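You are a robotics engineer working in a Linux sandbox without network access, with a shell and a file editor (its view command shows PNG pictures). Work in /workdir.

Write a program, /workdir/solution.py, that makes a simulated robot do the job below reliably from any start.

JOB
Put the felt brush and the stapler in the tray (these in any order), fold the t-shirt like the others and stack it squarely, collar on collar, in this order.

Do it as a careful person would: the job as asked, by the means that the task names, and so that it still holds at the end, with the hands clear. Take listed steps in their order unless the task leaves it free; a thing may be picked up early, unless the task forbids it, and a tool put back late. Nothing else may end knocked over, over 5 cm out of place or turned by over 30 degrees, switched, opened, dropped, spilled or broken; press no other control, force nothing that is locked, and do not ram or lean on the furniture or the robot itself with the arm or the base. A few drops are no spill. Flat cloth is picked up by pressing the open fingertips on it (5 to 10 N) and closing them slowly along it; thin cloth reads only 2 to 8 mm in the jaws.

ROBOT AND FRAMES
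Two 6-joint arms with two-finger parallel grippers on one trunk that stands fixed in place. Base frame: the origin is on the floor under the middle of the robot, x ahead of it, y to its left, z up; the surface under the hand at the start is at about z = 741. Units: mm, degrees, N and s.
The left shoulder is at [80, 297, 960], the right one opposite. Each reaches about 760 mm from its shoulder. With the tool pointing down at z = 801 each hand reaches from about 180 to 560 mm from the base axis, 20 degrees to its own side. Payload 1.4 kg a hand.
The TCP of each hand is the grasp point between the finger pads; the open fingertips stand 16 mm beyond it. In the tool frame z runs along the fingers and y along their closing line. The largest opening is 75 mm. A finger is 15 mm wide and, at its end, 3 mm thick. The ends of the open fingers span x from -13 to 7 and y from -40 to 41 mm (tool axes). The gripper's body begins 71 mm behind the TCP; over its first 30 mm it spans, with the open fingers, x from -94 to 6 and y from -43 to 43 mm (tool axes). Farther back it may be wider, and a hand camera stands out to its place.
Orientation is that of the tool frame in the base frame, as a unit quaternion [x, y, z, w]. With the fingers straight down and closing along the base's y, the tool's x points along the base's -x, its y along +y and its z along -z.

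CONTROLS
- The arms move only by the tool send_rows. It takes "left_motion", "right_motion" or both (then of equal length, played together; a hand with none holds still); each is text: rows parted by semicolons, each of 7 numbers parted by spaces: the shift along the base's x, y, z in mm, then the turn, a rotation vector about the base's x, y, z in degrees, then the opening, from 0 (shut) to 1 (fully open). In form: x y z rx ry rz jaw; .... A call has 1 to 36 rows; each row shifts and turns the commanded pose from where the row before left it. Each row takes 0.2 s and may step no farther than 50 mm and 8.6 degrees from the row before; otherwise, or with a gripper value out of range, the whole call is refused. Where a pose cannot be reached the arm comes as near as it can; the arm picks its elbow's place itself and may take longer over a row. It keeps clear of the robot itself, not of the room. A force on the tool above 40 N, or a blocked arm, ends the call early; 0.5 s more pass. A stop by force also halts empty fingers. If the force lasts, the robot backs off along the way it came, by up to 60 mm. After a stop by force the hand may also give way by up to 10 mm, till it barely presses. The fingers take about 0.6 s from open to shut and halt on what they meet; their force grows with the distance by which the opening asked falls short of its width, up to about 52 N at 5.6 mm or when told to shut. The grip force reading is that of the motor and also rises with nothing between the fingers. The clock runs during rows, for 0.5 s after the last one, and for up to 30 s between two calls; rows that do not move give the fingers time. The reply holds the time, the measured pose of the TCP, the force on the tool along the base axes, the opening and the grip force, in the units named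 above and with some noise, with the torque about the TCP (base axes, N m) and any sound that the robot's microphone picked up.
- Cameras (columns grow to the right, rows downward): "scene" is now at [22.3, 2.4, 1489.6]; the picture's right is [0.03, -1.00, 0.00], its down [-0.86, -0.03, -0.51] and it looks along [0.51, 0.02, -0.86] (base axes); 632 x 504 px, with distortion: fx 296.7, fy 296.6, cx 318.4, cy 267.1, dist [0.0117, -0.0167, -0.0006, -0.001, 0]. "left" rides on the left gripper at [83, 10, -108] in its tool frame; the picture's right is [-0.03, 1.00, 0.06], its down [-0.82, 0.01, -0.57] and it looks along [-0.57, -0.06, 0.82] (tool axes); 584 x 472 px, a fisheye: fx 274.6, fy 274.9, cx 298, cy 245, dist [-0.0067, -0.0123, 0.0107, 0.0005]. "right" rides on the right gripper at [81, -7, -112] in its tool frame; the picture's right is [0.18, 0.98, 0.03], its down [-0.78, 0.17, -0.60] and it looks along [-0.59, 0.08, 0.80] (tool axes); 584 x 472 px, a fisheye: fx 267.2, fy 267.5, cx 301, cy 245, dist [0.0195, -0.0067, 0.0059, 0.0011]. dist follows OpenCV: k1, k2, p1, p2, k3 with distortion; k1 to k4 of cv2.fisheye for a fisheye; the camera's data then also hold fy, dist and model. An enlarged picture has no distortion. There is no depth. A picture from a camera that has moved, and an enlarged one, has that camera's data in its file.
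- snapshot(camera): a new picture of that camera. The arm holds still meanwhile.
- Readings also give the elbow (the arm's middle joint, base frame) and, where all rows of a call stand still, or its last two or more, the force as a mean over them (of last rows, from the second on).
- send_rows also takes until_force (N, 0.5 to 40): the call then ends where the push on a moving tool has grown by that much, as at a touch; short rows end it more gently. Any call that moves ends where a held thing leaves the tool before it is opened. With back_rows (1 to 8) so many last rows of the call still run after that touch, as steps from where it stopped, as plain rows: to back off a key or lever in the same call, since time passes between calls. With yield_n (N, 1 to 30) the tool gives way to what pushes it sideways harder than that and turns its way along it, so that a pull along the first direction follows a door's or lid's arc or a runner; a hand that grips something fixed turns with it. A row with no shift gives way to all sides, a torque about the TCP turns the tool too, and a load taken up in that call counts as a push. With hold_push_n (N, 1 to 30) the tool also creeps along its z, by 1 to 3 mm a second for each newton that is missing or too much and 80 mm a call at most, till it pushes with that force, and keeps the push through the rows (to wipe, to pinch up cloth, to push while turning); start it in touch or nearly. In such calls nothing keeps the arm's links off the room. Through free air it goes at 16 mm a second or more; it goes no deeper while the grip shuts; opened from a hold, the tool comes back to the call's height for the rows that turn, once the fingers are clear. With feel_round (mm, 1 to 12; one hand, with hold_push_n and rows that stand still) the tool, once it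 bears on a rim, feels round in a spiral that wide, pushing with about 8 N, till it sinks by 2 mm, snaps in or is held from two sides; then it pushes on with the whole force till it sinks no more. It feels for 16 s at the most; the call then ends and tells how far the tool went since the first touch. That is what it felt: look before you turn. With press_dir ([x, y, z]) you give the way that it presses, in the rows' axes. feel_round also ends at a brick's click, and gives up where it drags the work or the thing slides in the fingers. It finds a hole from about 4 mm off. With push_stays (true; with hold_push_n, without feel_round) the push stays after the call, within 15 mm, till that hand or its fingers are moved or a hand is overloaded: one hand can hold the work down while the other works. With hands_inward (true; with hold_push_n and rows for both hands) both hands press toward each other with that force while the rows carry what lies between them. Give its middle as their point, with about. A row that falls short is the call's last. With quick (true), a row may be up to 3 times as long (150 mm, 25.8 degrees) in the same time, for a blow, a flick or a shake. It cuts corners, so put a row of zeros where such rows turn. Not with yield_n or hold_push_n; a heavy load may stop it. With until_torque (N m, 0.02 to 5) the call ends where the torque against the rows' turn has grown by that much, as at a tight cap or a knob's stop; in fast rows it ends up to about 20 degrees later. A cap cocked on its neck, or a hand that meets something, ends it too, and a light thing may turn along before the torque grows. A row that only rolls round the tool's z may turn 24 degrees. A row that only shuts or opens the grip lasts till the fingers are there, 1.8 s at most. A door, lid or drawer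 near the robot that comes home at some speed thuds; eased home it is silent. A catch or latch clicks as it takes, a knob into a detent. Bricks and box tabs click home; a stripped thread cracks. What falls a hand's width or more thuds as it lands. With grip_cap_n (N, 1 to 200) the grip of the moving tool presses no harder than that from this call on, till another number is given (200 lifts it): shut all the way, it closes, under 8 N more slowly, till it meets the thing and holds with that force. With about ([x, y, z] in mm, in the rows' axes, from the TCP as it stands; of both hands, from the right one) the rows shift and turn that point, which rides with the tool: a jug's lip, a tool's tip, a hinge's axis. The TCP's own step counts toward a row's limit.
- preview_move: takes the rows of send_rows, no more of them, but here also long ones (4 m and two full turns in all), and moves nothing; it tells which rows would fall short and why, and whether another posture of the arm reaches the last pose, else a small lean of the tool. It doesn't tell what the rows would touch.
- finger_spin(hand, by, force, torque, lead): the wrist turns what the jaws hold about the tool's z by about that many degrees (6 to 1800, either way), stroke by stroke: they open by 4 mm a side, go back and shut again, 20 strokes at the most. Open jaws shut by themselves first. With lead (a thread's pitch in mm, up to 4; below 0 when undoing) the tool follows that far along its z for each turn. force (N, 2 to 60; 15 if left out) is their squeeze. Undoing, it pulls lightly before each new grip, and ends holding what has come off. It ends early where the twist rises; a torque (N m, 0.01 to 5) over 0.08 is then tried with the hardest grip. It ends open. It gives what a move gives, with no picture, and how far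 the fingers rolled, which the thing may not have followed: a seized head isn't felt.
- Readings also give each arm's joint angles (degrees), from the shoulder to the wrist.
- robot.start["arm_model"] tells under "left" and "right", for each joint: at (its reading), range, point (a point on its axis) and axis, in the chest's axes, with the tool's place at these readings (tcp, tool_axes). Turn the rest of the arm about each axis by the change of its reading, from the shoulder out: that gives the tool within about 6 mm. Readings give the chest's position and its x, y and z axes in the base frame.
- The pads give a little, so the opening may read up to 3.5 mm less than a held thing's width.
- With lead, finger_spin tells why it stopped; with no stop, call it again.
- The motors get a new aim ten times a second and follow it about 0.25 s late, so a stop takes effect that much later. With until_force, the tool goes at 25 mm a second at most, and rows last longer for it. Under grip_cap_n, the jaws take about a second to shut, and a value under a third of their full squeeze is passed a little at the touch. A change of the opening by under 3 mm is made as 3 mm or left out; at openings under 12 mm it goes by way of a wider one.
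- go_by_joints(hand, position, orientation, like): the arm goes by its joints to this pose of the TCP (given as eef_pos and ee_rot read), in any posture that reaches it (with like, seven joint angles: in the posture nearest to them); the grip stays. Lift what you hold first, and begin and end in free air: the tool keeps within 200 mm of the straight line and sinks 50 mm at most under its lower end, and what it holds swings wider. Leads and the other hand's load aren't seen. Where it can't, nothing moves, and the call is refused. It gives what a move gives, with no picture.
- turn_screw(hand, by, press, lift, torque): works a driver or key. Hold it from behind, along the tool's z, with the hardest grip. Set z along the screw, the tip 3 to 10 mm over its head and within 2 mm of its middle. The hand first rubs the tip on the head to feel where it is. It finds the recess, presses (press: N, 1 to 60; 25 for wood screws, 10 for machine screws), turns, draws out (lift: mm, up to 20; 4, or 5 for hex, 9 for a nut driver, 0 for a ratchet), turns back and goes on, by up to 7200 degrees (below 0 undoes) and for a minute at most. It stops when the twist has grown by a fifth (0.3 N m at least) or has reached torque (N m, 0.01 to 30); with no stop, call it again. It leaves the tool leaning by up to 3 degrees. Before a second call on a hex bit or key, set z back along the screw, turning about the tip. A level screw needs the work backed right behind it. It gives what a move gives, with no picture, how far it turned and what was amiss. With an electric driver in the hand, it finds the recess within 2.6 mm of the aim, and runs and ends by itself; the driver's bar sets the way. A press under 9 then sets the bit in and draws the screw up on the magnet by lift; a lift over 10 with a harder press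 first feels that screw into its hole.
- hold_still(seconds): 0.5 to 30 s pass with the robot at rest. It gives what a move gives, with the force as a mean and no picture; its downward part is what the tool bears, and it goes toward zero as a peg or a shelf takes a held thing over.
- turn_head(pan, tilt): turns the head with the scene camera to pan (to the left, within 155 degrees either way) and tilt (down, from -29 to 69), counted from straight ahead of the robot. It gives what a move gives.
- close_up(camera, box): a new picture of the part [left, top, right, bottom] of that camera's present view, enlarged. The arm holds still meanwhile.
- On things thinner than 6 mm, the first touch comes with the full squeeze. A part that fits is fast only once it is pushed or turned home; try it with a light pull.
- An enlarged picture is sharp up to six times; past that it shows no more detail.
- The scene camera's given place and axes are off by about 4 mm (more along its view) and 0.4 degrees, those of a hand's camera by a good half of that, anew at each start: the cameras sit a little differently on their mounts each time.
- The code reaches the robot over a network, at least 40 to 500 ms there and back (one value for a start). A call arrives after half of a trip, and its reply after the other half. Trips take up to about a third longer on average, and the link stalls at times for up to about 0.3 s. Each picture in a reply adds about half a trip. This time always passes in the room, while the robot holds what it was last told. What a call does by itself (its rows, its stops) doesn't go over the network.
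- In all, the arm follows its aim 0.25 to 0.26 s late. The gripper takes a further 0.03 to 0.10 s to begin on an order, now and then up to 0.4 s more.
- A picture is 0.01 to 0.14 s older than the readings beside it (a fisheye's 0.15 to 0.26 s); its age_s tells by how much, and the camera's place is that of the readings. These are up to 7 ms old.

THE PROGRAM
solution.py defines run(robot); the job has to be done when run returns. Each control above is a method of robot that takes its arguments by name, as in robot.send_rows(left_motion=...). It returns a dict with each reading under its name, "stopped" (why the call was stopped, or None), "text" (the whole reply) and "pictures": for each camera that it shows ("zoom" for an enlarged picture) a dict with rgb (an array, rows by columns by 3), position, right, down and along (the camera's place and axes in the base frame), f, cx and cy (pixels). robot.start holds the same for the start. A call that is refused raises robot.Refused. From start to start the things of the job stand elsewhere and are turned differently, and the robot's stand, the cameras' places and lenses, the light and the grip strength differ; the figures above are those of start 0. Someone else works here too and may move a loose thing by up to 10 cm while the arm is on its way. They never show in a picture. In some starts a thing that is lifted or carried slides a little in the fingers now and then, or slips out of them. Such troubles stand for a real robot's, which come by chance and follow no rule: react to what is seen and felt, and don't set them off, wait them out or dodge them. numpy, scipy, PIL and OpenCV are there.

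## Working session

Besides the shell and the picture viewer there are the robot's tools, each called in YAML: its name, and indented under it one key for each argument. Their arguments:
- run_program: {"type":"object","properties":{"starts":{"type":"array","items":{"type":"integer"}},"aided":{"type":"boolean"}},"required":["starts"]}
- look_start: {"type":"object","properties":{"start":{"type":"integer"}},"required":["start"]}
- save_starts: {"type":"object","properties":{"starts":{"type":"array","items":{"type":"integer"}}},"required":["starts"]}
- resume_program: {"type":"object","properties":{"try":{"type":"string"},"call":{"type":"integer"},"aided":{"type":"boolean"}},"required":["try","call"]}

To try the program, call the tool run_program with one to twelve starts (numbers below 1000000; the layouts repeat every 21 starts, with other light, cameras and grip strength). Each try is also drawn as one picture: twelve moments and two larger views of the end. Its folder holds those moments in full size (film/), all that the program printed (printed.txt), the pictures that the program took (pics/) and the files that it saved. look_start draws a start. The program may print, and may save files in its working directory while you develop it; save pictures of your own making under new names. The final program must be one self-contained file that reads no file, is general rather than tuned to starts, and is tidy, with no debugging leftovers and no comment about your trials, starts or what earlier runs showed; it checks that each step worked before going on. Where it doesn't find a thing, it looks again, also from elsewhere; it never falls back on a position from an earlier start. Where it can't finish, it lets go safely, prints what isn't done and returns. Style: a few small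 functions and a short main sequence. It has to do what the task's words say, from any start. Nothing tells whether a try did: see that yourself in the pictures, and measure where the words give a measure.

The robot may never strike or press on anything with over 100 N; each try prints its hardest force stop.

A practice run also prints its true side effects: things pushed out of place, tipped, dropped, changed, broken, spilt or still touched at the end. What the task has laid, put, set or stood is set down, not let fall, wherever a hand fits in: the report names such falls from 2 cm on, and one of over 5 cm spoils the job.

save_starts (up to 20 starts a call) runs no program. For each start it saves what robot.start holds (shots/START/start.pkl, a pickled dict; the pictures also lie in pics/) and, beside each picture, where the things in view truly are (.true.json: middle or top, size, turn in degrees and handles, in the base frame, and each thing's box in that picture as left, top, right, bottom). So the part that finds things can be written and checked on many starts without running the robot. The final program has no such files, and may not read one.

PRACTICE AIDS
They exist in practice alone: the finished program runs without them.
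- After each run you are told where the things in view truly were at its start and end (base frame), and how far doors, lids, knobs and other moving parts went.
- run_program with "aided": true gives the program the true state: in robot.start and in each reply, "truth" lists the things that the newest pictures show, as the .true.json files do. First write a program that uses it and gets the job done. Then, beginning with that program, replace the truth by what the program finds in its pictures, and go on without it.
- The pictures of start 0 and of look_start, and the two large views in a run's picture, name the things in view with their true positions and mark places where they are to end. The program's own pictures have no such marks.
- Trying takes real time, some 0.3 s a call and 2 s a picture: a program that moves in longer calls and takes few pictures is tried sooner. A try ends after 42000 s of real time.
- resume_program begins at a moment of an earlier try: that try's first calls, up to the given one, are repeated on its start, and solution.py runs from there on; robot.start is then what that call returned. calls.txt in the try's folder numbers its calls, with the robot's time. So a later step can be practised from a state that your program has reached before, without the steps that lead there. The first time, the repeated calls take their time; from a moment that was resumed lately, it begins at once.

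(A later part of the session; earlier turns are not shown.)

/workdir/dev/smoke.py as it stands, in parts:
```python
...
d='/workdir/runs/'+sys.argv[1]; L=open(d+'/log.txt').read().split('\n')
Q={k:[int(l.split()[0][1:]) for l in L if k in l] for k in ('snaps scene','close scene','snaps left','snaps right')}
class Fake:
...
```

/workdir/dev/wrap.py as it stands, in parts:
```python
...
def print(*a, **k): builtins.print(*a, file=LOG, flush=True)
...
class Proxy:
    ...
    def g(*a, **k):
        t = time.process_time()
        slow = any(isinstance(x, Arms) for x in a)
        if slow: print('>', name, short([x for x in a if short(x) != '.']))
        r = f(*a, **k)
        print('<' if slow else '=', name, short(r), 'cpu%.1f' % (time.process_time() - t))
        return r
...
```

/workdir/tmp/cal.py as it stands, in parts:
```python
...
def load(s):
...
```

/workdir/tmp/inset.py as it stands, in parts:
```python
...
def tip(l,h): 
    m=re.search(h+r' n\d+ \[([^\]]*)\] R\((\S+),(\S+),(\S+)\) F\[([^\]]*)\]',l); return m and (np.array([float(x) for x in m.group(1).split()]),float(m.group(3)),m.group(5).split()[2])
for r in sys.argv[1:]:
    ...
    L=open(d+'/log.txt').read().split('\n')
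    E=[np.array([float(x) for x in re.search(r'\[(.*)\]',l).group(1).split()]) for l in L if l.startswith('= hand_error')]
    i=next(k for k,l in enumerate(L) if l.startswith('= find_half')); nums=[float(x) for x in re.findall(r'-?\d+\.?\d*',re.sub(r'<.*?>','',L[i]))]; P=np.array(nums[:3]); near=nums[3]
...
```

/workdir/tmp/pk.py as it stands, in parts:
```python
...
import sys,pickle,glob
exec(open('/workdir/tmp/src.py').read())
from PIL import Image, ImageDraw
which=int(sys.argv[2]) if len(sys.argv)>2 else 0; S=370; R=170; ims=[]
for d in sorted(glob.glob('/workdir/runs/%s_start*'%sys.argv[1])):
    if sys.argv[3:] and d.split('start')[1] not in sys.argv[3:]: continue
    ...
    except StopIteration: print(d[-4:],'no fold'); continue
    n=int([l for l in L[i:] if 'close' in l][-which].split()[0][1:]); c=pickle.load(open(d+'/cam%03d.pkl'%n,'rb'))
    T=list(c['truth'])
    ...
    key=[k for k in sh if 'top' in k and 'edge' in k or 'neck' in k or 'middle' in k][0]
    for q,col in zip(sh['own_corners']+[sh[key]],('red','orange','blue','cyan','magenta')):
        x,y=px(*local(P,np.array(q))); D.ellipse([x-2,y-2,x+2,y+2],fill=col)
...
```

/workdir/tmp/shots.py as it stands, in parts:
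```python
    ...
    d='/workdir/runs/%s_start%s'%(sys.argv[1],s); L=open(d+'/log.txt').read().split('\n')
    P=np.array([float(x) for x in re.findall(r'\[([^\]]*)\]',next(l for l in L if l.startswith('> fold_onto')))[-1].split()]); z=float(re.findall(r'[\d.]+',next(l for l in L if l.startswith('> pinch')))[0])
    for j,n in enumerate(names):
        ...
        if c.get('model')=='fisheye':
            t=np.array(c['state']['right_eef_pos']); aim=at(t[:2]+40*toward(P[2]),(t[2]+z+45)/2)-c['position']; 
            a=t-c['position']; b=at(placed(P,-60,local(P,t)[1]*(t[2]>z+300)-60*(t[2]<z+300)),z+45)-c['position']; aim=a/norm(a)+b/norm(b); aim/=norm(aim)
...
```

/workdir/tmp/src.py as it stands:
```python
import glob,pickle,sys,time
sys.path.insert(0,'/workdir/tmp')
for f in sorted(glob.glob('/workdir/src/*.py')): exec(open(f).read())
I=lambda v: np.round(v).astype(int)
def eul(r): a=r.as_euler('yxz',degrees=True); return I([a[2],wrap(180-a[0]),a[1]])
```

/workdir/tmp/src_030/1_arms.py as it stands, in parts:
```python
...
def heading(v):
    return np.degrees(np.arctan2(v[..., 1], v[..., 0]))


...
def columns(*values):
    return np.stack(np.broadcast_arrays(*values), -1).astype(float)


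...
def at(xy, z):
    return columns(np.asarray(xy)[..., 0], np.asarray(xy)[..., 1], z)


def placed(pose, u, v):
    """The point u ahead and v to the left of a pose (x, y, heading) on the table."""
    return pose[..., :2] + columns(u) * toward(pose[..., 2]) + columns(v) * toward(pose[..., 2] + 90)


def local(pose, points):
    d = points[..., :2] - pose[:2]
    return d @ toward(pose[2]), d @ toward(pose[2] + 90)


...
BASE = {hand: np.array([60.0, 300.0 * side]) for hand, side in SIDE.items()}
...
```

run_program:
  starts: [300,375,370,198,329,368,377,191,218,243,346,299]
  aided: true

```text
start 300: the program ran to its end; ended at 323 s after 165 calls; force stops 0; side effects: shop pile was pushed out of place; picture: runs/034_start300/film.png
truly, at the start (base frame, mm): felt brush middle [582.0, -325.0, 762.0], turned -147.0 degrees; tray top [299.0, -313.0, 748.0], turned 87.0 degrees; stapler middle [679.0, 411.0, 759.0], turned 176.0 degrees; t-shirt middle [435.0, 77.0, 747.0], its own corners (two of the hem, then the upper outer ends) [[178.0, 264.0, 745.0], [179.0, -100.0, 746.0], [567.0, -188.0, 745.0], [539.0, 217.0, 765.0]], the middle of its top edge [660.0, 87.0, 745.0], 97% lying open; folded t-shirt middle [405.0, 501.0, 775.0], turned -93.0 degrees; folded t-shirt middle [414.0, 501.0, 754.0], turned -96.0 degrees; tray middle [299.0, -313.0, 757.0], turned -93.0 degrees
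truly, at the end (base frame, mm): felt brush middle [303.0, -340.0, 766.0], turned -177.0 degrees; tray top [299.0, -313.0, 748.0], turned 87.0 degrees; stapler middle [306.0, -286.0, 764.0], turned -177.0 degrees; t-shirt middle [437.0, 247.0, 796.0], its own corners (two of the hem, then the upper outer ends) [[410.0, 385.0, 783.0], [461.0, 337.0, 786.0], [397.0, 236.0, 786.0], [474.0, 281.0, 794.0]], the middle of its top edge [458.0, 366.0, 793.0], 28% lying open; tray middle [299.0, -313.0, 757.0], turned -93.0 degrees; stapler arm middle [305.0, -286.0, 788.0], turned to -0.0 degrees (shut 0.0, open 9.0); folded t-shirt middle [433.0, 256.0, 775.0], turned -7.0 degrees; folded t-shirt middle [441.0, 266.0, 754.0], turned -9.0 degrees
truly, parts that move: stapler arm turns from 0 (shut) to 9 (open) degrees: -0 at the start, -0 to -0 on the way, -0 at the end

start 375: the program ran to its end; ended at 321 s after 173 calls; force stops 0; side effects: shop pile was pushed out of place; picture: runs/034_start375/film.png
truly, at the start (base frame, mm): felt brush middle [574.0, -305.0, 760.0], turned 167.0 degrees; tray top [340.0, -326.0, 750.0], turned 85.0 degrees; stapler middle [681.0, 455.0, 760.0], turned -112.0 degrees; t-shirt middle [501.0, 53.0, 748.0], its own corners (two of the hem, then the upper outer ends) [[367.0, 83.0, 762.0], [222.0, -97.0, 747.0], [598.0, -228.0, 747.0], [651.0, 318.0, 747.0]], the middle of its top edge [722.0, 36.0, 746.0], 97% lying open; tray middle [340.0, -326.0, 759.0], turned -95.0 degrees; folded t-shirt middle [494.0, 483.0, 776.0], turned -105.0 degrees; folded t-shirt middle [503.0, 477.0, 755.0], turned -107.0 degrees; stapler arm middle [680.0, 453.0, 785.0], turned to -0.0 degrees (shut 0.0, open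 9.0)
truly, at the end (base frame, mm): felt brush middle [358.0, -346.0, 766.0], turned 175.0 degrees; tray top [340.0, -326.0, 750.0], turned 85.0 degrees; stapler middle [347.0, -292.0, 766.0], turned 177.0 degrees; t-shirt middle [386.0, 256.0, 799.0], its own corners (two of the hem, then the upper outer ends) [[402.0, 358.0, 788.0], [414.0, 359.0, 787.0], [347.0, 266.0, 787.0], [407.0, 293.0, 800.0]], the middle of its top edge [428.0, 375.0, 793.0], 27% lying open; tray middle [340.0, -326.0, 759.0], turned -95.0 degrees; stapler arm middle [346.0, -292.0, 790.0], turned to -0.0 degrees (shut 0.0, open 9.0); folded t-shirt middle [391.0, 261.0, 776.0], turned -13.0 degrees; folded t-shirt middle [405.0, 268.0, 755.0], turned -17.0 degrees
truly, parts that move: stapler arm turns from 0 (shut) to 9 (open) degrees: -0 at the start, -0 to -0 on the way, -0 at the end

start 370: the program ran to its end; ended at 295 s after 163 calls; force stops 0; side effects: shop pile was pushed out of place; picture: runs/034_start370/film.png
truly, at the start (base frame, mm): felt brush middle [494.0, -365.0, 762.0], turned -139.0 degrees; tray top [284.0, -362.0, 750.0], turned 85.0 degrees; stapler middle [687.0, 368.0, 760.0], turned -141.0 degrees; t-shirt middle [447.0, 28.0, 748.0], its own corners (two of the hem, then the upper outer ends) [[201.0, 227.0, 747.0], [176.0, -137.0, 748.0], [574.0, -206.0, 758.0], [594.0, 290.0, 747.0]], the middle of its top edge [669.0, 9.0, 747.0], 100% lying open; folded t-shirt middle [417.0, 454.0, 776.0], turned -97.0 degrees; folded t-shirt middle [426.0, 454.0, 755.0], turned -100.0 degrees; tray middle [284.0, -362.0, 758.0], turned -95.0 degrees
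truly, at the end (base frame, mm): felt brush middle [288.0, -383.0, 767.0], turned 176.0 degrees; tray top [284.0, -362.0, 750.0], turned 85.0 degrees; stapler middle [292.0, -335.0, 765.0], turned 175.0 degrees; t-shirt middle [408.0, 257.0, 798.0], its own corners (two of the hem, then the upper outer ends) [[417.0, 367.0, 788.0], [486.0, 347.0, 788.0], [399.0, 317.0, 787.0], [436.0, 289.0, 793.0]], the middle of its top edge [456.0, 368.0, 798.0], 29% lying open; stapler arm middle [291.0, -335.0, 790.0], turned to -0.0 degrees (shut 0.0, open 9.0); tray middle [284.0, -362.0, 758.0], turned -95.0 degrees; folded t-shirt middle [412.0, 252.0, 776.0], turned -21.0 degrees; folded t-shirt middle [415.0, 260.0, 755.0], turned -23.0 degrees
truly, parts that move: stapler arm turns from 0 (shut) to 9 (open) degrees: -0 at the start, -0 to -0 on the way, -0 at the end

start 198: the program ran to its end; ended at 331 s after 166 calls; force stops 0; side effects: shop pile was pushed out of place; picture: runs/034_start198/film.png
truly, at the start (base frame, mm): felt brush middle [551.0, -324.0, 749.0], turned 50.0 degrees; tray top [355.0, -290.0, 738.0], turned 86.0 degrees; stapler middle [675.0, 454.0, 749.0], turned 138.0 degrees; t-shirt middle [469.0, 120.0, 736.0], its own corners (two of the hem, then the upper outer ends) [[210.0, 284.0, 735.0], [220.0, -76.0, 736.0], [500.0, 38.0, 752.0], [592.0, 387.0, 734.0]], the middle of its top edge [696.0, 117.0, 735.0], 95% lying open; folded t-shirt middle [398.0, 513.0, 764.0], turned -70.0 degrees; folded t-shirt middle [406.0, 526.0, 744.0], turned -73.0 degrees; tray middle [355.0, -290.0, 748.0], turned -94.0 degrees
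truly, at the end (base frame, mm): felt brush middle [364.0, -321.0, 755.0], turned -4.0 degrees; tray top [355.0, -291.0, 738.0], turned 86.0 degrees; stapler middle [354.0, -260.0, 755.0], turned 177.0 degrees; t-shirt middle [420.0, 281.0, 786.0], its own corners (two of the hem, then the upper outer ends) [[411.0, 400.0, 776.0], [445.0, 364.0, 776.0], [385.0, 293.0, 778.0], [418.0, 358.0, 781.0]], the middle of its top edge [451.0, 396.0, 777.0], 30% lying open; tray middle [355.0, -291.0, 748.0], turned -94.0 degrees; stapler arm middle [353.0, -259.0, 780.0], turned to -0.0 degrees (shut 0.0, open 9.0); folded t-shirt middle [428.0, 283.0, 764.0], turned -10.0 degrees; folded t-shirt middle [434.0, 293.0, 744.0], turned -13.0 degrees
truly, parts that move: stapler arm turns from 0 (shut) to 9 (open) degrees: -0 at the start, -0 to -0 on the way, -0 at the end

start 329: the program ran to its end; ended at 306 s after 173 calls; force stops 0; side effects: shop pile was pushed out of place; picture: runs/034_start329/film.png
truly, at the start (base frame, mm): felt brush middle [513.0, -377.0, 754.0], turned -51.0 degrees; tray top [288.0, -357.0, 742.0], turned 76.0 degrees; stapler middle [782.0, 330.0, 754.0], turned -162.0 degrees; t-shirt middle [487.0, 31.0, 739.0], its own corners (two of the hem, then the upper outer ends) [[249.0, 241.0, 739.0], [208.0, -121.0, 740.0], [582.0, -256.0, 740.0], [644.0, 290.0, 740.0]], the middle of its top edge [709.0, 6.0, 739.0], 100% lying open; tray middle [288.0, -357.0, 751.0], turned -104.0 degrees
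truly, at the end (base frame, mm): felt brush middle [288.0, -387.0, 759.0], turned -15.0 degrees; tray top [288.0, -357.0, 742.0], turned 76.0 degrees; stapler middle [301.0, -330.0, 759.0], turned 165.0 degrees; t-shirt middle [417.0, 245.0, 790.0], its own corners (two of the hem, then the upper outer ends) [[431.0, 345.0, 782.0], [506.0, 329.0, 780.0], [389.0, 273.0, 779.0], [455.0, 288.0, 783.0]], the middle of its top edge [457.0, 367.0, 783.0], 29% lying open; stapler arm middle [300.0, -330.0, 785.0], turned to -0.0 degrees (shut 0.0, open 9.0); tray middle [288.0, -357.0, 751.0], turned -104.0 degrees; folded t-shirt middle [417.0, 248.0, 768.0], turned -16.0 degrees; folded t-shirt middle [430.0, 257.0, 747.0], turned -21.0 degrees
truly, parts that move: stapler arm turns from 0 (shut) to 9 (open) degrees: -0 at the start, -0 to -0 on the way, -0 at the end

start 368: the program ran to its end; ended at 386 s after 185 calls; force stops 0; side effects: shop pile was pushed out of place; picture: runs/034_start368/film.png
truly, at the start (base frame, mm): felt brush middle [554.0, -428.0, 751.0], turned 47.0 degrees; tray top [291.0, -425.0, 739.0], turned 86.0 degrees; stapler middle [730.0, 327.0, 751.0], turned -168.0 degrees; t-shirt middle [484.0, -37.0, 737.0], its own corners (two of the hem, then the upper outer ends) [[236.0, 162.0, 736.0], [281.0, -108.0, 758.0], [582.0, -322.0, 736.0], [630.0, 224.0, 736.0]], the middle of its top edge [701.0, -58.0, 736.0], 97% lying open; tray middle [291.0, -425.0, 748.0], turned -94.0 degrees; folded t-shirt middle [406.0, 369.0, 765.0], turned -110.0 degrees; folded t-shirt middle [416.0, 366.0, 744.0], turned -112.0 degrees
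truly, at the end (base frame, mm): felt brush middle [296.0, -457.0, 756.0], turned 2.0 degrees; tray top [292.0, -425.0, 739.0], turned 86.0 degrees; stapler middle [302.0, -392.0, 756.0], turned 177.0 degrees; t-shirt middle [394.0, 236.0, 786.0], its own corners (two of the hem, then the upper outer ends) [[389.0, 319.0, 783.0], [409.0, 271.0, 780.0], [342.0, 243.0, 776.0], [420.0, 283.0, 794.0]], the middle of its top edge [433.0, 381.0, 777.0], 32% lying open; stapler arm middle [300.0, -392.0, 782.0], turned to -0.0 degrees (shut 0.0, open 9.0); tray middle [292.0, -425.0, 748.0], turned -94.0 degrees; folded t-shirt middle [400.0, 262.0, 765.0], turned -9.0 degrees; folded t-shirt middle [406.0, 270.0, 744.0], turned -12.0 degrees
truly, parts that move: stapler arm turns from 0 (shut) to 9 (open) degrees: -0 at the start, -0 to -0 on the way, -0 at the end

start 377: the program ran to its end; ended at 392 s after 182 calls; force stops 0; side effects: shop pile was pushed out of place; picture: runs/034_start377/film.png
truly, at the start (base frame, mm): felt brush middle [577.0, -383.0, 759.0], turned 130.0 degrees; tray top [294.0, -423.0, 747.0], turned 85.0 degrees; stapler middle [532.0, 402.0, 758.0], turned -103.0 degrees; t-shirt middle [444.0, -33.0, 744.0], its own corners (two of the hem, then the upper outer ends) [[185.0, 150.0, 744.0], [246.0, -142.0, 757.0], [569.0, -308.0, 744.0], [573.0, 240.0, 744.0]], the middle of its top edge [668.0, -35.0, 744.0], 100% lying open; folded t-shirt middle [313.0, 334.0, 773.0], turned -83.0 degrees; folded t-shirt middle [325.0, 345.0, 752.0], turned -86.0 degrees; tray middle [294.0, -423.0, 756.0], turned -95.0 degrees; stapler arm middle [531.0, 401.0, 783.0], turned to -0.0 degrees (shut 0.0, open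 9.0)
truly, at the end (base frame, mm): felt brush middle [301.0, -459.0, 764.0], turned 173.0 degrees; tray top [294.0, -423.0, 747.0], turned 85.0 degrees; stapler middle [304.0, -401.0, 763.0], turned 174.0 degrees; t-shirt middle [392.0, 254.0, 794.0], its own corners (two of the hem, then the upper outer ends) [[394.0, 367.0, 785.0], [417.0, 309.0, 787.0], [340.0, 264.0, 785.0], [430.0, 290.0, 793.0]], the middle of its top edge [429.0, 382.0, 785.0], 29% lying open; stapler arm middle [302.0, -401.0, 789.0], turned to -0.0 degrees (shut 0.0, open 9.0); tray middle [294.0, -423.0, 756.0], turned -95.0 degrees; folded t-shirt middle [403.0, 270.0, 773.0], turned -11.0 degrees; folded t-shirt middle [408.0, 279.0, 752.0], turned -14.0 degrees
truly, parts that move: stapler arm turns from 0 (shut) to 9 (open) degrees: -0 at the start, -0 to -0 on the way, -0 at the end

start 191: the program ran to its end; ended at 310 s after 174 calls; force stops 0; side effects: shop pile was pushed out of place; picture: runs/034_start191/film.png
truly, at the start (base frame, mm): felt brush middle [531.0, -294.0, 765.0], turned 9.0 degrees; tray top [347.0, -273.0, 753.0], turned 87.0 degrees; stapler middle [674.0, 476.0, 764.0], turned 3.0 degrees; t-shirt middle [471.0, 135.0, 751.0], its own corners (two of the hem, then the upper outer ends) [[213.0, 314.0, 750.0], [214.0, -48.0, 750.0], [516.0, -34.0, 767.0], [600.0, 406.0, 750.0]], the middle of its top edge [694.0, 130.0, 750.0], 99% lying open; folded t-shirt middle [333.0, 468.0, 779.0], turned -82.0 degrees; folded t-shirt middle [344.0, 479.0, 759.0], turned -84.0 degrees; tray middle [347.0, -273.0, 763.0], turned -93.0 degrees
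truly, at the end (base frame, mm): felt brush middle [349.0, -297.0, 771.0], turned 2.0 degrees; tray top [347.0, -273.0, 753.0], turned 87.0 degrees; stapler middle [350.0, -245.0, 769.0], turned -1.0 degrees; t-shirt middle [379.0, 278.0, 803.0], its own corners (two of the hem, then the upper outer ends) [[391.0, 388.0, 791.0], [436.0, 383.0, 791.0], [330.0, 288.0, 791.0], [415.0, 313.0, 798.0]], the middle of its top edge [412.0, 393.0, 798.0], 28% lying open; tray middle [347.0, -273.0, 763.0], turned -93.0 degrees; stapler arm middle [351.0, -245.0, 795.0], turned to -0.0 degrees (shut 0.0, open 9.0); folded t-shirt middle [385.0, 278.0, 779.0], turned -12.0 degrees; folded t-shirt middle [390.0, 287.0, 759.0], turned -14.0 degrees
truly, parts that move: stapler arm turns from 0 (shut) to 9 (open) degrees: -0 at the start, -0 to -0 on the way, -0 at the end

start 218: the program ran to its end; ended at 353 s after 175 calls; force stops 0; side effects: shop pile was pushed out of place; picture: runs/034_start218/film.png
truly, at the start (base frame, mm): felt brush middle [531.0, -222.0, 750.0], turned 85.0 degrees; tray top [312.0, -240.0, 737.0], turned 85.0 degrees; stapler middle [680.0, 580.0, 748.0], turned -128.0 degrees; t-shirt middle [465.0, 131.0, 735.0], its own corners (two of the hem, then the upper outer ends) [[222.0, 334.0, 734.0], [193.0, -29.0, 735.0], [574.0, -146.0, 734.0], [568.0, 283.0, 761.0]], the middle of its top edge [686.0, 119.0, 734.0], 100% lying open; folded t-shirt middle [355.0, 572.0, 763.0], turned -95.0 degrees; folded t-shirt middle [364.0, 572.0, 742.0], turned -98.0 degrees; tray middle [312.0, -240.0, 746.0], turned -95.0 degrees
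truly, at the end (base frame, mm): felt brush middle [325.0, -268.0, 755.0], turned -1.0 degrees; tray top [312.0, -240.0, 737.0], turned 85.0 degrees; stapler middle [320.0, -216.0, 753.0], turned 178.0 degrees; t-shirt middle [401.0, 308.0, 785.0], its own corners (two of the hem, then the upper outer ends) [[411.0, 412.0, 775.0], [494.0, 411.0, 759.0], [379.0, 355.0, 775.0], [440.0, 340.0, 779.0]], the middle of its top edge [406.0, 428.0, 785.0], 29% lying open; tray middle [312.0, -240.0, 746.0], turned -95.0 degrees; stapler arm middle [319.0, -216.0, 779.0], turned to -0.0 degrees (shut 0.0, open 9.0); folded t-shirt middle [407.0, 298.0, 763.0], turned -11.0 degrees; folded t-shirt middle [412.0, 306.0, 742.0], turned -14.0 degrees
truly, parts that move: stapler arm turns from 0 (shut) to 9 (open) degrees: -0 at the start, -0 to -0 on the way, -0 at the end

start 243: the program ran to its end; ended at 339 s after 163 calls; force stops 0; side effects: shop pile was pushed out of place; picture: runs/034_start243/film.png
truly, at the start (base frame, mm): felt brush middle [549.0, -239.0, 761.0], turned 39.0 degrees; tray top [307.0, -300.0, 750.0], turned 107.0 degrees; stapler middle [668.0, 548.0, 761.0], turned -70.0 degrees; t-shirt middle [443.0, 119.0, 747.0], its own corners (two of the hem, then the upper outer ends) [[175.0, 290.0, 746.0], [273.0, 50.0, 761.0], [578.0, -152.0, 747.0], [558.0, 396.0, 747.0]], the middle of its top edge [665.0, 126.0, 746.0], 100% lying open; tray middle [307.0, -300.0, 760.0], turned -73.0 degrees; folded t-shirt middle [370.0, 547.0, 776.0], turned -93.0 degrees; folded t-shirt middle [379.0, 545.0, 755.0], turned -96.0 degrees
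truly, at the end (base frame, mm): felt brush middle [342.0, -320.0, 766.0], turned 19.0 degrees; tray top [307.0, -300.0, 750.0], turned 107.0 degrees; stapler middle [294.0, -286.0, 766.0], turned -163.0 degrees; t-shirt middle [405.0, 288.0, 798.0], its own corners (two of the hem, then the upper outer ends) [[413.0, 347.0, 792.0], [501.0, 405.0, 783.0], [377.0, 366.0, 787.0], [435.0, 325.0, 792.0]], the middle of its top edge [405.0, 402.0, 774.0], 28% lying open; stapler arm middle [292.0, -286.0, 792.0], turned to -0.0 degrees (shut 0.0, open 9.0); tray middle [307.0, -300.0, 760.0], turned -73.0 degrees; folded t-shirt middle [406.0, 272.0, 776.0], turned -7.0 degrees; folded t-shirt middle [412.0, 281.0, 755.0], turned -9.0 degrees
truly, parts that move: stapler arm turns from 0 (shut) to 9 (open) degrees: -0 at the start, -0 to -0 on the way, -0 at the end

start 346: the program ran to its end; ended at 296 s after 167 calls; force stops 0; side effects: shop pile was pushed out of place; picture: runs/034_start346/film.png
truly, at the start (base frame, mm): felt brush middle [543.0, -346.0, 757.0], turned 172.0 degrees; tray top [339.0, -413.0, 745.0], turned 88.0 degrees; stapler middle [739.0, 298.0, 756.0], turned -154.0 degrees; t-shirt middle [489.0, -9.0, 742.0], its own corners (two of the hem, then the upper outer ends) [[236.0, 182.0, 741.0], [223.0, -182.0, 743.0], [606.0, -288.0, 742.0], [625.0, 261.0, 742.0]], the middle of its top edge [713.0, -17.0, 741.0], 100% lying open; tray middle [339.0, -413.0, 755.0], turned -92.0 degrees; folded t-shirt middle [414.0, 384.0, 771.0], turned -87.0 degrees; folded t-shirt middle [427.0, 391.0, 750.0], turned -90.0 degrees
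truly, at the end (base frame, mm): felt brush middle [343.0, -445.0, 762.0], turned -179.0 degrees; tray top [339.0, -413.0, 745.0], turned 88.0 degrees; stapler middle [347.0, -389.0, 761.0], turned -180.0 degrees; t-shirt middle [419.0, 257.0, 794.0], its own corners (two of the hem, then the upper outer ends) [[399.0, 379.0, 783.0], [449.0, 343.0, 782.0], [373.0, 285.0, 782.0], [431.0, 295.0, 799.0]], the middle of its top edge [458.0, 380.0, 784.0], 29% lying open; stapler arm middle [346.0, -389.0, 787.0], turned to -0.0 degrees (shut 0.0, open 9.0); tray middle [339.0, -413.0, 755.0], turned -92.0 degrees; folded t-shirt middle [425.0, 259.0, 771.0], turned -12.0 degrees; folded t-shirt middle [430.0, 268.0, 750.0], turned -15.0 degrees
truly, parts that move: stapler arm turns from 0 (shut) to 9 (open) degrees: -0 at the start, -0 to -0 on the way, -0 at the end

start 299: the program ran to its end; ended at 327 s after 162 calls; force stops 0; side effects: shop pile was pushed out of place; picture: runs/034_start299/film.png
truly, at the start (base frame, mm): felt brush middle [533.0, -296.0, 756.0], turned -78.0 degrees; tray top [371.0, -302.0, 745.0], turned 96.0 degrees; stapler middle [663.0, 438.0, 756.0], turned -123.0 degrees; t-shirt middle [480.0, 82.0, 742.0], its own corners (two of the hem, then the upper outer ends) [[220.0, 258.0, 741.0], [225.0, -106.0, 741.0], [553.0, -114.0, 757.0], [606.0, 353.0, 741.0]], the middle of its top edge [704.0, 79.0, 741.0], 100% lying open; folded t-shirt middle [369.0, 466.0, 770.0], turned -79.0 degrees; folded t-shirt middle [380.0, 479.0, 750.0], turned -82.0 degrees; tray middle [371.0, -302.0, 754.0], turned -84.0 degrees
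truly, at the end (base frame, mm): felt brush middle [390.0, -320.0, 761.0], turned 5.0 degrees; tray top [372.0, -302.0, 745.0], turned 96.0 degrees; stapler middle [369.0, -276.0, 762.0], turned -172.0 degrees; t-shirt middle [409.0, 284.0, 792.0], its own corners (two of the hem, then the upper outer ends) [[416.0, 378.0, 782.0], [466.0, 386.0, 781.0], [374.0, 336.0, 782.0], [437.0, 318.0, 786.0]], the middle of its top edge [425.0, 405.0, 777.0], 29% lying open; stapler arm middle [367.0, -277.0, 788.0], turned to -0.0 degrees (shut 0.0, open 9.0); tray middle [372.0, -302.0, 754.0], turned -84.0 degrees; folded t-shirt middle [412.0, 275.0, 770.0], turned -12.0 degrees; folded t-shirt middle [417.0, 283.0, 750.0], turned -14.0 degrees
truly, parts that move: stapler arm turns from 0 (shut) to 9 (open) degrees: -0 at the start, -0 to -0 on the way, -0 at the end
```

```bash
cd /workdir; for d in runs/034*; do echo -n "${d#runs/034_start} "; grep -h 'ORDER\|NOT ARR\|Not done' $d/log.txt | tr '\n' ' '; echo; done; python3 tmp/shots.py 034 topA,topE,topF,topG 300 375 370 198 329 368; cp tmp/a.png tmp/b.png;  python3 tmp/shots.py 034 topA,topE,topF,topG 377 191 218 243 346 299
```

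```text
191 ORDER AEFG 
198 ORDER FGAE 
218 ORDER FGAE 
243 ORDER GAEF 
299 ORDER GAEF 
300 ORDER EFGA 
329 ORDER GAEF 
346 ORDER FGAE 
368 ORDER EFGA 
370 ORDER GAEF 
375 ORDER FGAE 
377 ORDER AEFG 
```

View /workdir/tmp/b.png

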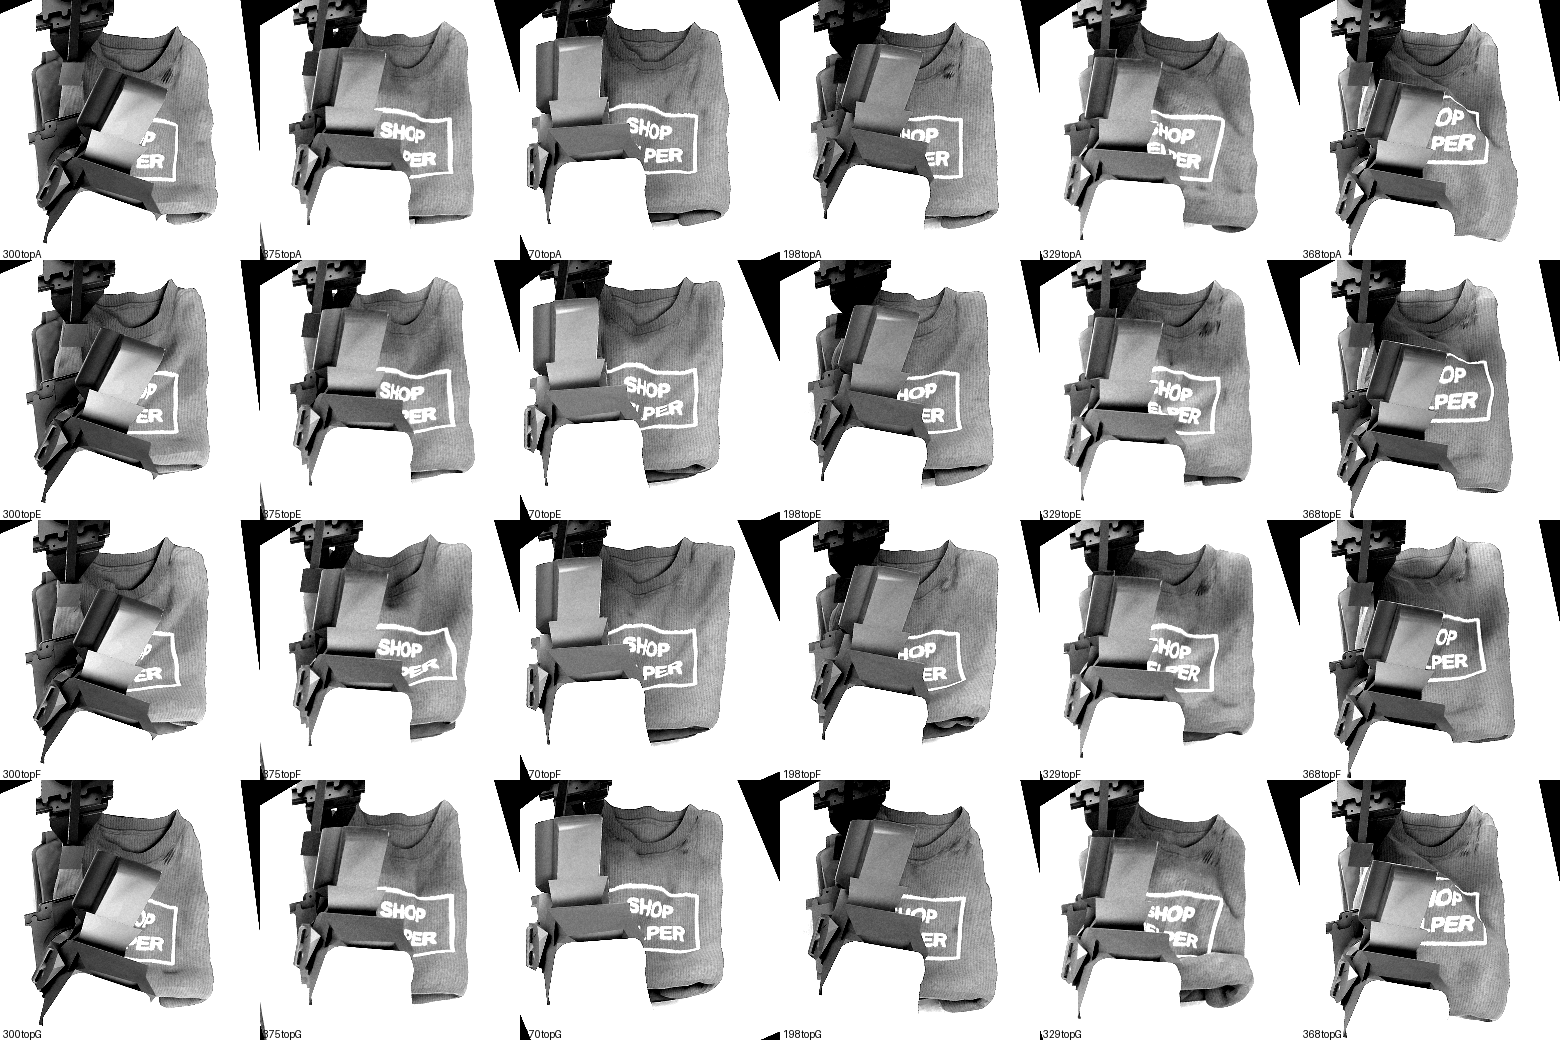

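View /workdir/tmp/a.png

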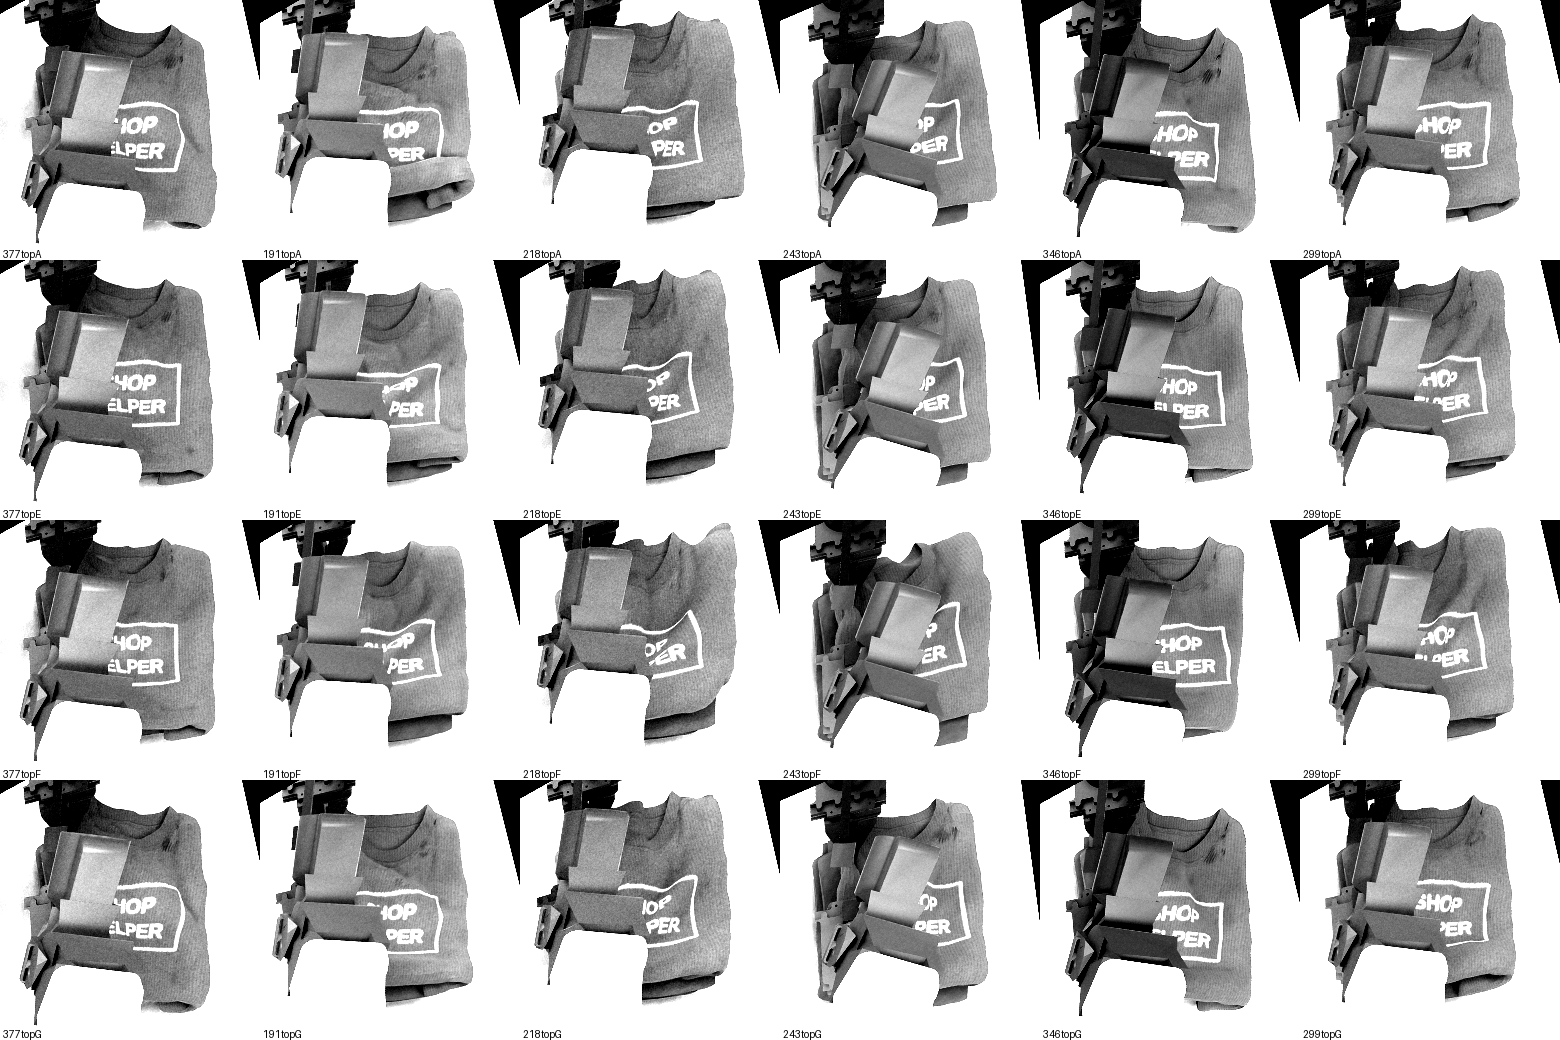

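```bash
cd /workdir; cat > tmp/ways.py <<'EOF'
import sys,pickle,glob
exec(open('/workdir/tmp/src.py').read())
for name in sys.argv[2].split(','):
  print(name)
  for d in sorted(glob.glob('/workdir/runs/%s_start*'%sys.argv[1])):
    L=open(d+'/log.txt').read().split('\n')
    if 'SHOT '+name not in L: continue
    n=int(L[L.index('SHOT '+name)+1].split()[0][1:]); c=pickle.load(open(d+'/cam%03d.pkl'%n,'rb')); T=list(c['truth'])
    Pe=np.array([float(x) for x in re.findall(r'\[([^\]]*)\]',next(l for l in L if l.startswith('> fold_onto')))[-1].split()])
    i=next(k for k,l in enumerate(L) if l.startswith('> fold_onto')); m=int([l for l in L[:i] if 'snaps scene' in l][-1].split()[0][1:])
    ps=[t for t in pickle.load(open(d+'/cam%03d.pkl'%m,'rb'))['truth'] if t['name']=='folded t-shirt']
    p=max(ps,key=lambda t:t['centre'][2]); P=np.array([*p['centre'][:2],p['yaw']+90.]); top=p['centre'][2]+10.5
    sh=[t for t in T if t['name']=='t-shirt']
    if not sh: print(d[-3:],'no truth'); continue
    sh=sh[0]; key=[k for k in sh if 'top' in k and 'edge' in k or 'neck' in k or 'middle' in k][0]
    C=np.array([local(P,np.array(q)) for q in sh['corners']]); C=C[np.argsort(heading(C))]
    print(d[-3:],'pile err',I([*local(P,Pe),Pe[2]-P[2]]),'neck',I(local(P,np.array(sh[key]))),'mid',I(local(P,np.array(sh['centre']))),'top %d'%(sh['top_z']-top),'NR FR FL NL',*[I(q) for q in C],'hem',*[I(local(P,np.array(q))) for q in sh['own_corners'][:2]])
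EOF
python3 tmp/ways.py 034 topE,topG,end; python3 tmp/pk.py 034 1 >/dev/null
```

```text
topE
191 pile err [-2 -4 -2] neck [122   3] mid [6 7] top 58 NR FR FL NL [-105  -96] [130 -98] [116  97] [-97 100] hem [111  25] [125 -51]
198 pile err [-2 -3 -2] neck [117  -3] mid [-4  5] top 81 NR FR FL NL [-116  -96] [115 -95] [107  89] [-110   82] hem [112  37] [84 -3]
218 pile err [-5 -3 -2] neck [127  24] mid [8 5] top 63 NR FR FL NL [ -95 -100] [136 -92] [111  86] [-108   86] hem [113  18] [130 -64]
243 pile err [5 2 0] neck [135  15] mid [9 2] top 52 NR FR FL NL [ -91 -102] [147 -88] [112  90] [-122   76] hem [73 -2] [135 -59]
299 pile err [-1 -2 -1] neck [126   7] mid [3 3] top 54 NR FR FL NL [-107  -94] [129 -89] [104  90] [-115   84] hem [104  16] [114 -26]
300 pile err [-1 -2  0] neck [118  -6] mid [ 0 -1] top 51 NR FR FL NL [-113  -97] [126 -89] [112  89] [-102   81] hem [120  55] [ 99 -19]
329 pile err [ 2 -1 -2] neck [123  -7] mid [-7  0] top 52 NR FR FL NL [-127  -98] [ 111 -101] [117  78] [-109   86] hem [95 15] [ 95 -44]Traceback (most recent call last):
  File "/workdir/tmp/ways.py", line 12, in <module>
    p=max(ps,key=lambda t:t['centre'][2]); P=np.array([*p['centre'][:2],p['yaw']+90.]); top=p['centre'][2]+10.5
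ValueError: max() iterable argument is empty
```

View /workdir/tmp/a.png

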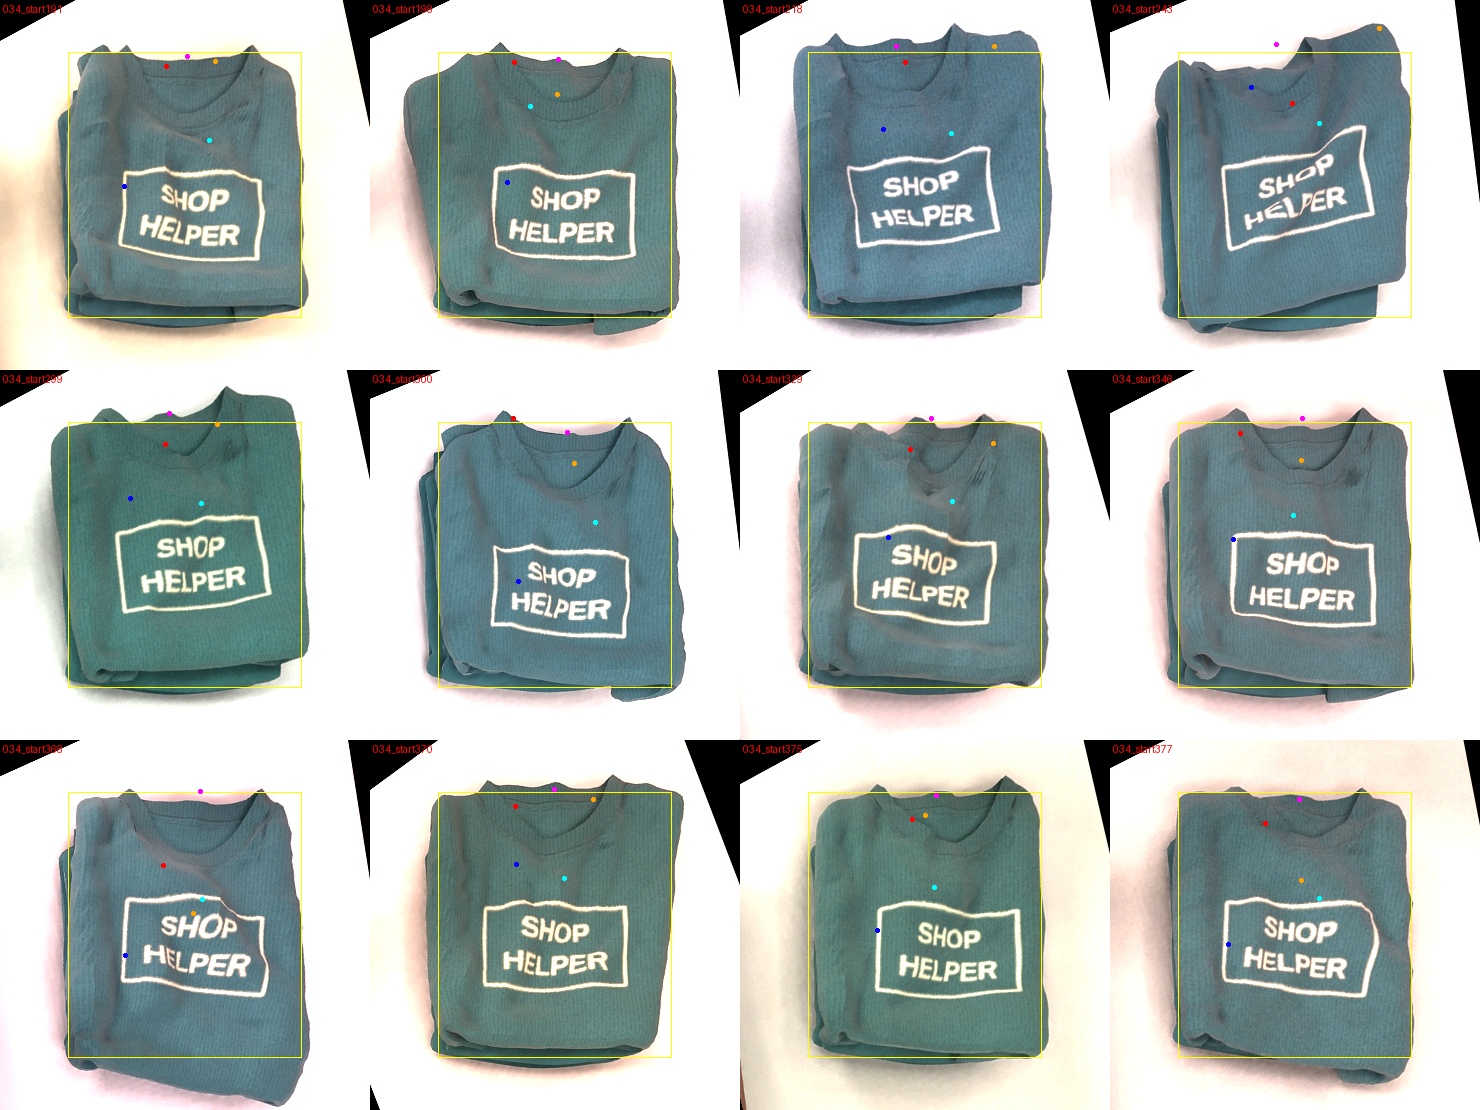

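```bash
cd /workdir && cat > tmp/resid.py <<'EOF'
import sys,pickle,glob
exec(open('/workdir/tmp/src.py').read())
nums=lambda l:[np.array([float(x) for x in g.split()]) for g in re.findall(r'\[([-\d. ]*)\]',l)]
for d in sorted(glob.glob('/workdir/runs/%s_start*'%sys.argv[1])):
    L=open(d+'/log.txt').read().split('\n'); i=next(k for k,l in enumerate(L) if l.startswith('> fold_onto'))
    chest,(near,far),P=nums(L[i]); E=[nums(l)[0] for l in L[i:] if l.startswith('= hand_error')]
    err={}
    for h,e,u in zip(('right','left'),E[:2],(-90,68)): err[h]=local(columns(0,0,heading(placed(P,u,40)-BASE[h])),e)
    o=d[-3:]+' err r%s l%s'%(I([*local(at([0,0],P[2]),E[0]),E[0][2]]),I([*local(at([0,0],P[2]),E[1]),E[1][2]]))
    j=next(k for k in range(i,len(L)) if L[k].startswith('< pinch')); z=float(re.findall(r'[\d.]+',next(l for l in L[i:] if l.startswith('> pinch')))[0])-5
    l=[l for l in L[i:j] if ' l n3' in l and ' r n3' in l][-1]; N=re.findall(r'n3 \[([^\]]*)\]',l); o+=' press l%d r%d'%tuple(float(n.split()[2])-z for n in N)
    for name in sys.argv[2].split(','):
        c=pickle.load(open(d+'/cam%03d.pkl'%int(L[L.index('SHOT '+name)+1].split()[0][1:]),'rb')); o+=' | '+name
        for h in ('right','left'):
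            p=c['state'][h+'_eef_pos']+Rot.from_quat(c['state'][h+'_ee_rot']).apply([0,0,16]); p[:2]+=placed(columns(0,0,heading(p[:2]-BASE[h])),*err[h])
            o+=' %s'%I([*local(P,p),p[2]-z-42])
    print(o)
EOF
python3 tmp/resid.py 034 turnE,topE
```

```text
191 err r[-11 -12   0] l[ 7 -1  5] press l2 r12 | turnE [ -97 -137  175] [  63 -135  197] | topE [-80  86  40] [76 82 32]
198 err r[-12 -11   0] l[12  2  4] press l2 r10 | turnE [-100 -137  176] [  58 -134  196] | topE [-87  83  36] [73 80 33]
218 err r[-18 -22  -1] l[9 4 3] press l0 r14 | turnE [ -98 -139  179] [  61 -136  197] | topE [-83  81  39] [72 83 32]
243 err r[-28 -13  -6] l[8 3 3] press l7 r22 | turnE [-107 -137  181] [  52 -133  199] | topE [-90  75  42] [67 81 30]
299 err r[-11  -7  -1] l[ 5 -1  2] press l6 r14 | turnE [ -97 -140  180] [  58 -135  201] | topE [-88  85  37] [73 85 29]
300 err r[1 0 3] l[10  4  3] press l5 r6 | turnE [ -98 -135  177] [  62 -134  199] | topE [-86  81  34] [74 80 29]
329 err r[-3  6  2] l[5 5 0] press l8 r7 | turnE [-102 -138  177] [  56 -136  197] | topE [-93  85  37] [69 83 30]
346 err r[-3  5  6] l[14  1  3] press l3 r4 | turnE [-102 -137  178] [  57 -138  199] | topE [-87  84  42] [74 82 29]
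368 err r[-4  0  0] l[-3  0  0] press l8 r10 | turnE [-113 -136  177] [  47 -137  197] | topE [-101   81   39] [60 82 30]
370 err r[-1 -4  2] l[4 4 4] press l4 r9 | turnE [-100 -138  176] [  60 -136  198] | topE [-87  86  37] [73 83 28]
375 err r[-10 -11  -6] l[4 2 3] press l8 r14 | turnE [-100 -138  175] [  61 -136  199] | topE [-84  83  42] [71 82 30]
377 err r[4 4 4] l[ 8 -3  2] press l5 r4 | turnE [-105 -135  177] [  54 -137  197] | topE [-88  84  38] [71 83 32]
```

```bash
cd /workdir && python3 - <<'EOF'
t=open('tmp/ways.py').read()
t=t.replace("    p=max(ps,","    ps=ps or [t for t in T if t['name']=='folded t-shirt'] or [dict(centre=[*Pe[:2],771],yaw=Pe[2]-90)]\n    p=max(ps,")
open('tmp/ways.py','w').write(t)
EOF
python3 tmp/ways.py 034 topE,topG,topA,topF > tmp/w.txt; sed -n 9,13p tmp/w.txt; python3 - <<'EOF'
import re,numpy as np
dz={191:10,198:8,218:14,243:15,299:8,300:1,329:-1,346:1,368:2,370:5,375:6,377:-1}
D={}
for l in open('/workdir/tmp/w.txt'):
    if l.startswith('top'): k=l.strip(); D[k]=[]; continue
    N=[[float(x) for x in g.split()] for g in re.findall(r'\[([-\d. ]*)\]',l)]
    D[k].append((dz[int(l[:3])],(N[3][0]+N[4][0])/2-N[0][0],(N[5][0]+N[6][0])/2-N[0][0],(N[3][1]+N[4][1])/2,N[1][1],N[4][0]-N[3][0],N[5][0]-N[6][0]))
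for k,v in D.items():
    v=np.array(v); p=np.polyfit(v[:,0],v[:,1],1); print(k,'right side u = %.2f dz + %.1f; sd %.1f -> %.1f'%(*p,v[:,1].std(),(v[:,1]-np.polyval(p,v[:,0])).std()),'left u, right v, neck v, len R, len L',v[:,2:].mean(0).round(),v[:,2:].std(0).round())
EOF
```

```text
346 pile err [-5  0 -2] neck [125  -5] mid [-3  4] top 59 NR FR FL NL [-124  -97] [117 -98] [117  90] [-110   85] hem [113  51] [87 -6]
368 pile err [-5 -2 -3] neck [128  -5] mid [-19   6] top 49 NR FR FL NL [-142  -96] [125 -90] [118  94] [-118  105] hem [51 23] [33 -1]
370 pile err [-2 -2 -2] neck [123  -1] mid [0 9] top 54 NR FR FL NL [-112  -80] [115 -95] [110  86] [-111   90] hem [110  36] [107 -23]
375 pile err [ 0 -5 -2] neck [119 -10] mid [-6  3] top 46 NR FR FL NL [-116  -97] [118 -90] [113  78] [-108   88] hem [97 11] [100  -1]
377 pile err [-1 -3 -2] neck [123   1] mid [-9  5] top 54 NR FR FL NL [-126  -99] [112 -94] [116  96] [-114   92] hem [100  32] [ 58 -10]
topE right side u = 1.79 dz + -4.3; sd 10.6 -> 4.7 left u, right v, neck v, len R, len L [  3. -95.   1. 238. 223.] [ 5.  3. 10. 10.  7.]
topG right side u = 2.26 dz + -16.7; sd 12.3 -> 3.1 left u, right v, neck v, len R, len L [  3. -92.  -6. 240. 222.] [ 4.  4.  9. 13.  7.]
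topA right side u = 2.45 dz + -17.5; sd 13.9 -> 5.3 left u, right v, neck v, len R, len L [   2. -100.   -5.  236.  222.] [ 6.  4.  9. 12.  9.]
topF right side u = 2.07 dz + -2.7; sd 12.2 -> 5.5 left u, right v, neck v, len R, len L [  7. -95.   4. 232. 228.] [ 5.  6.  8. 11. 17.]
```

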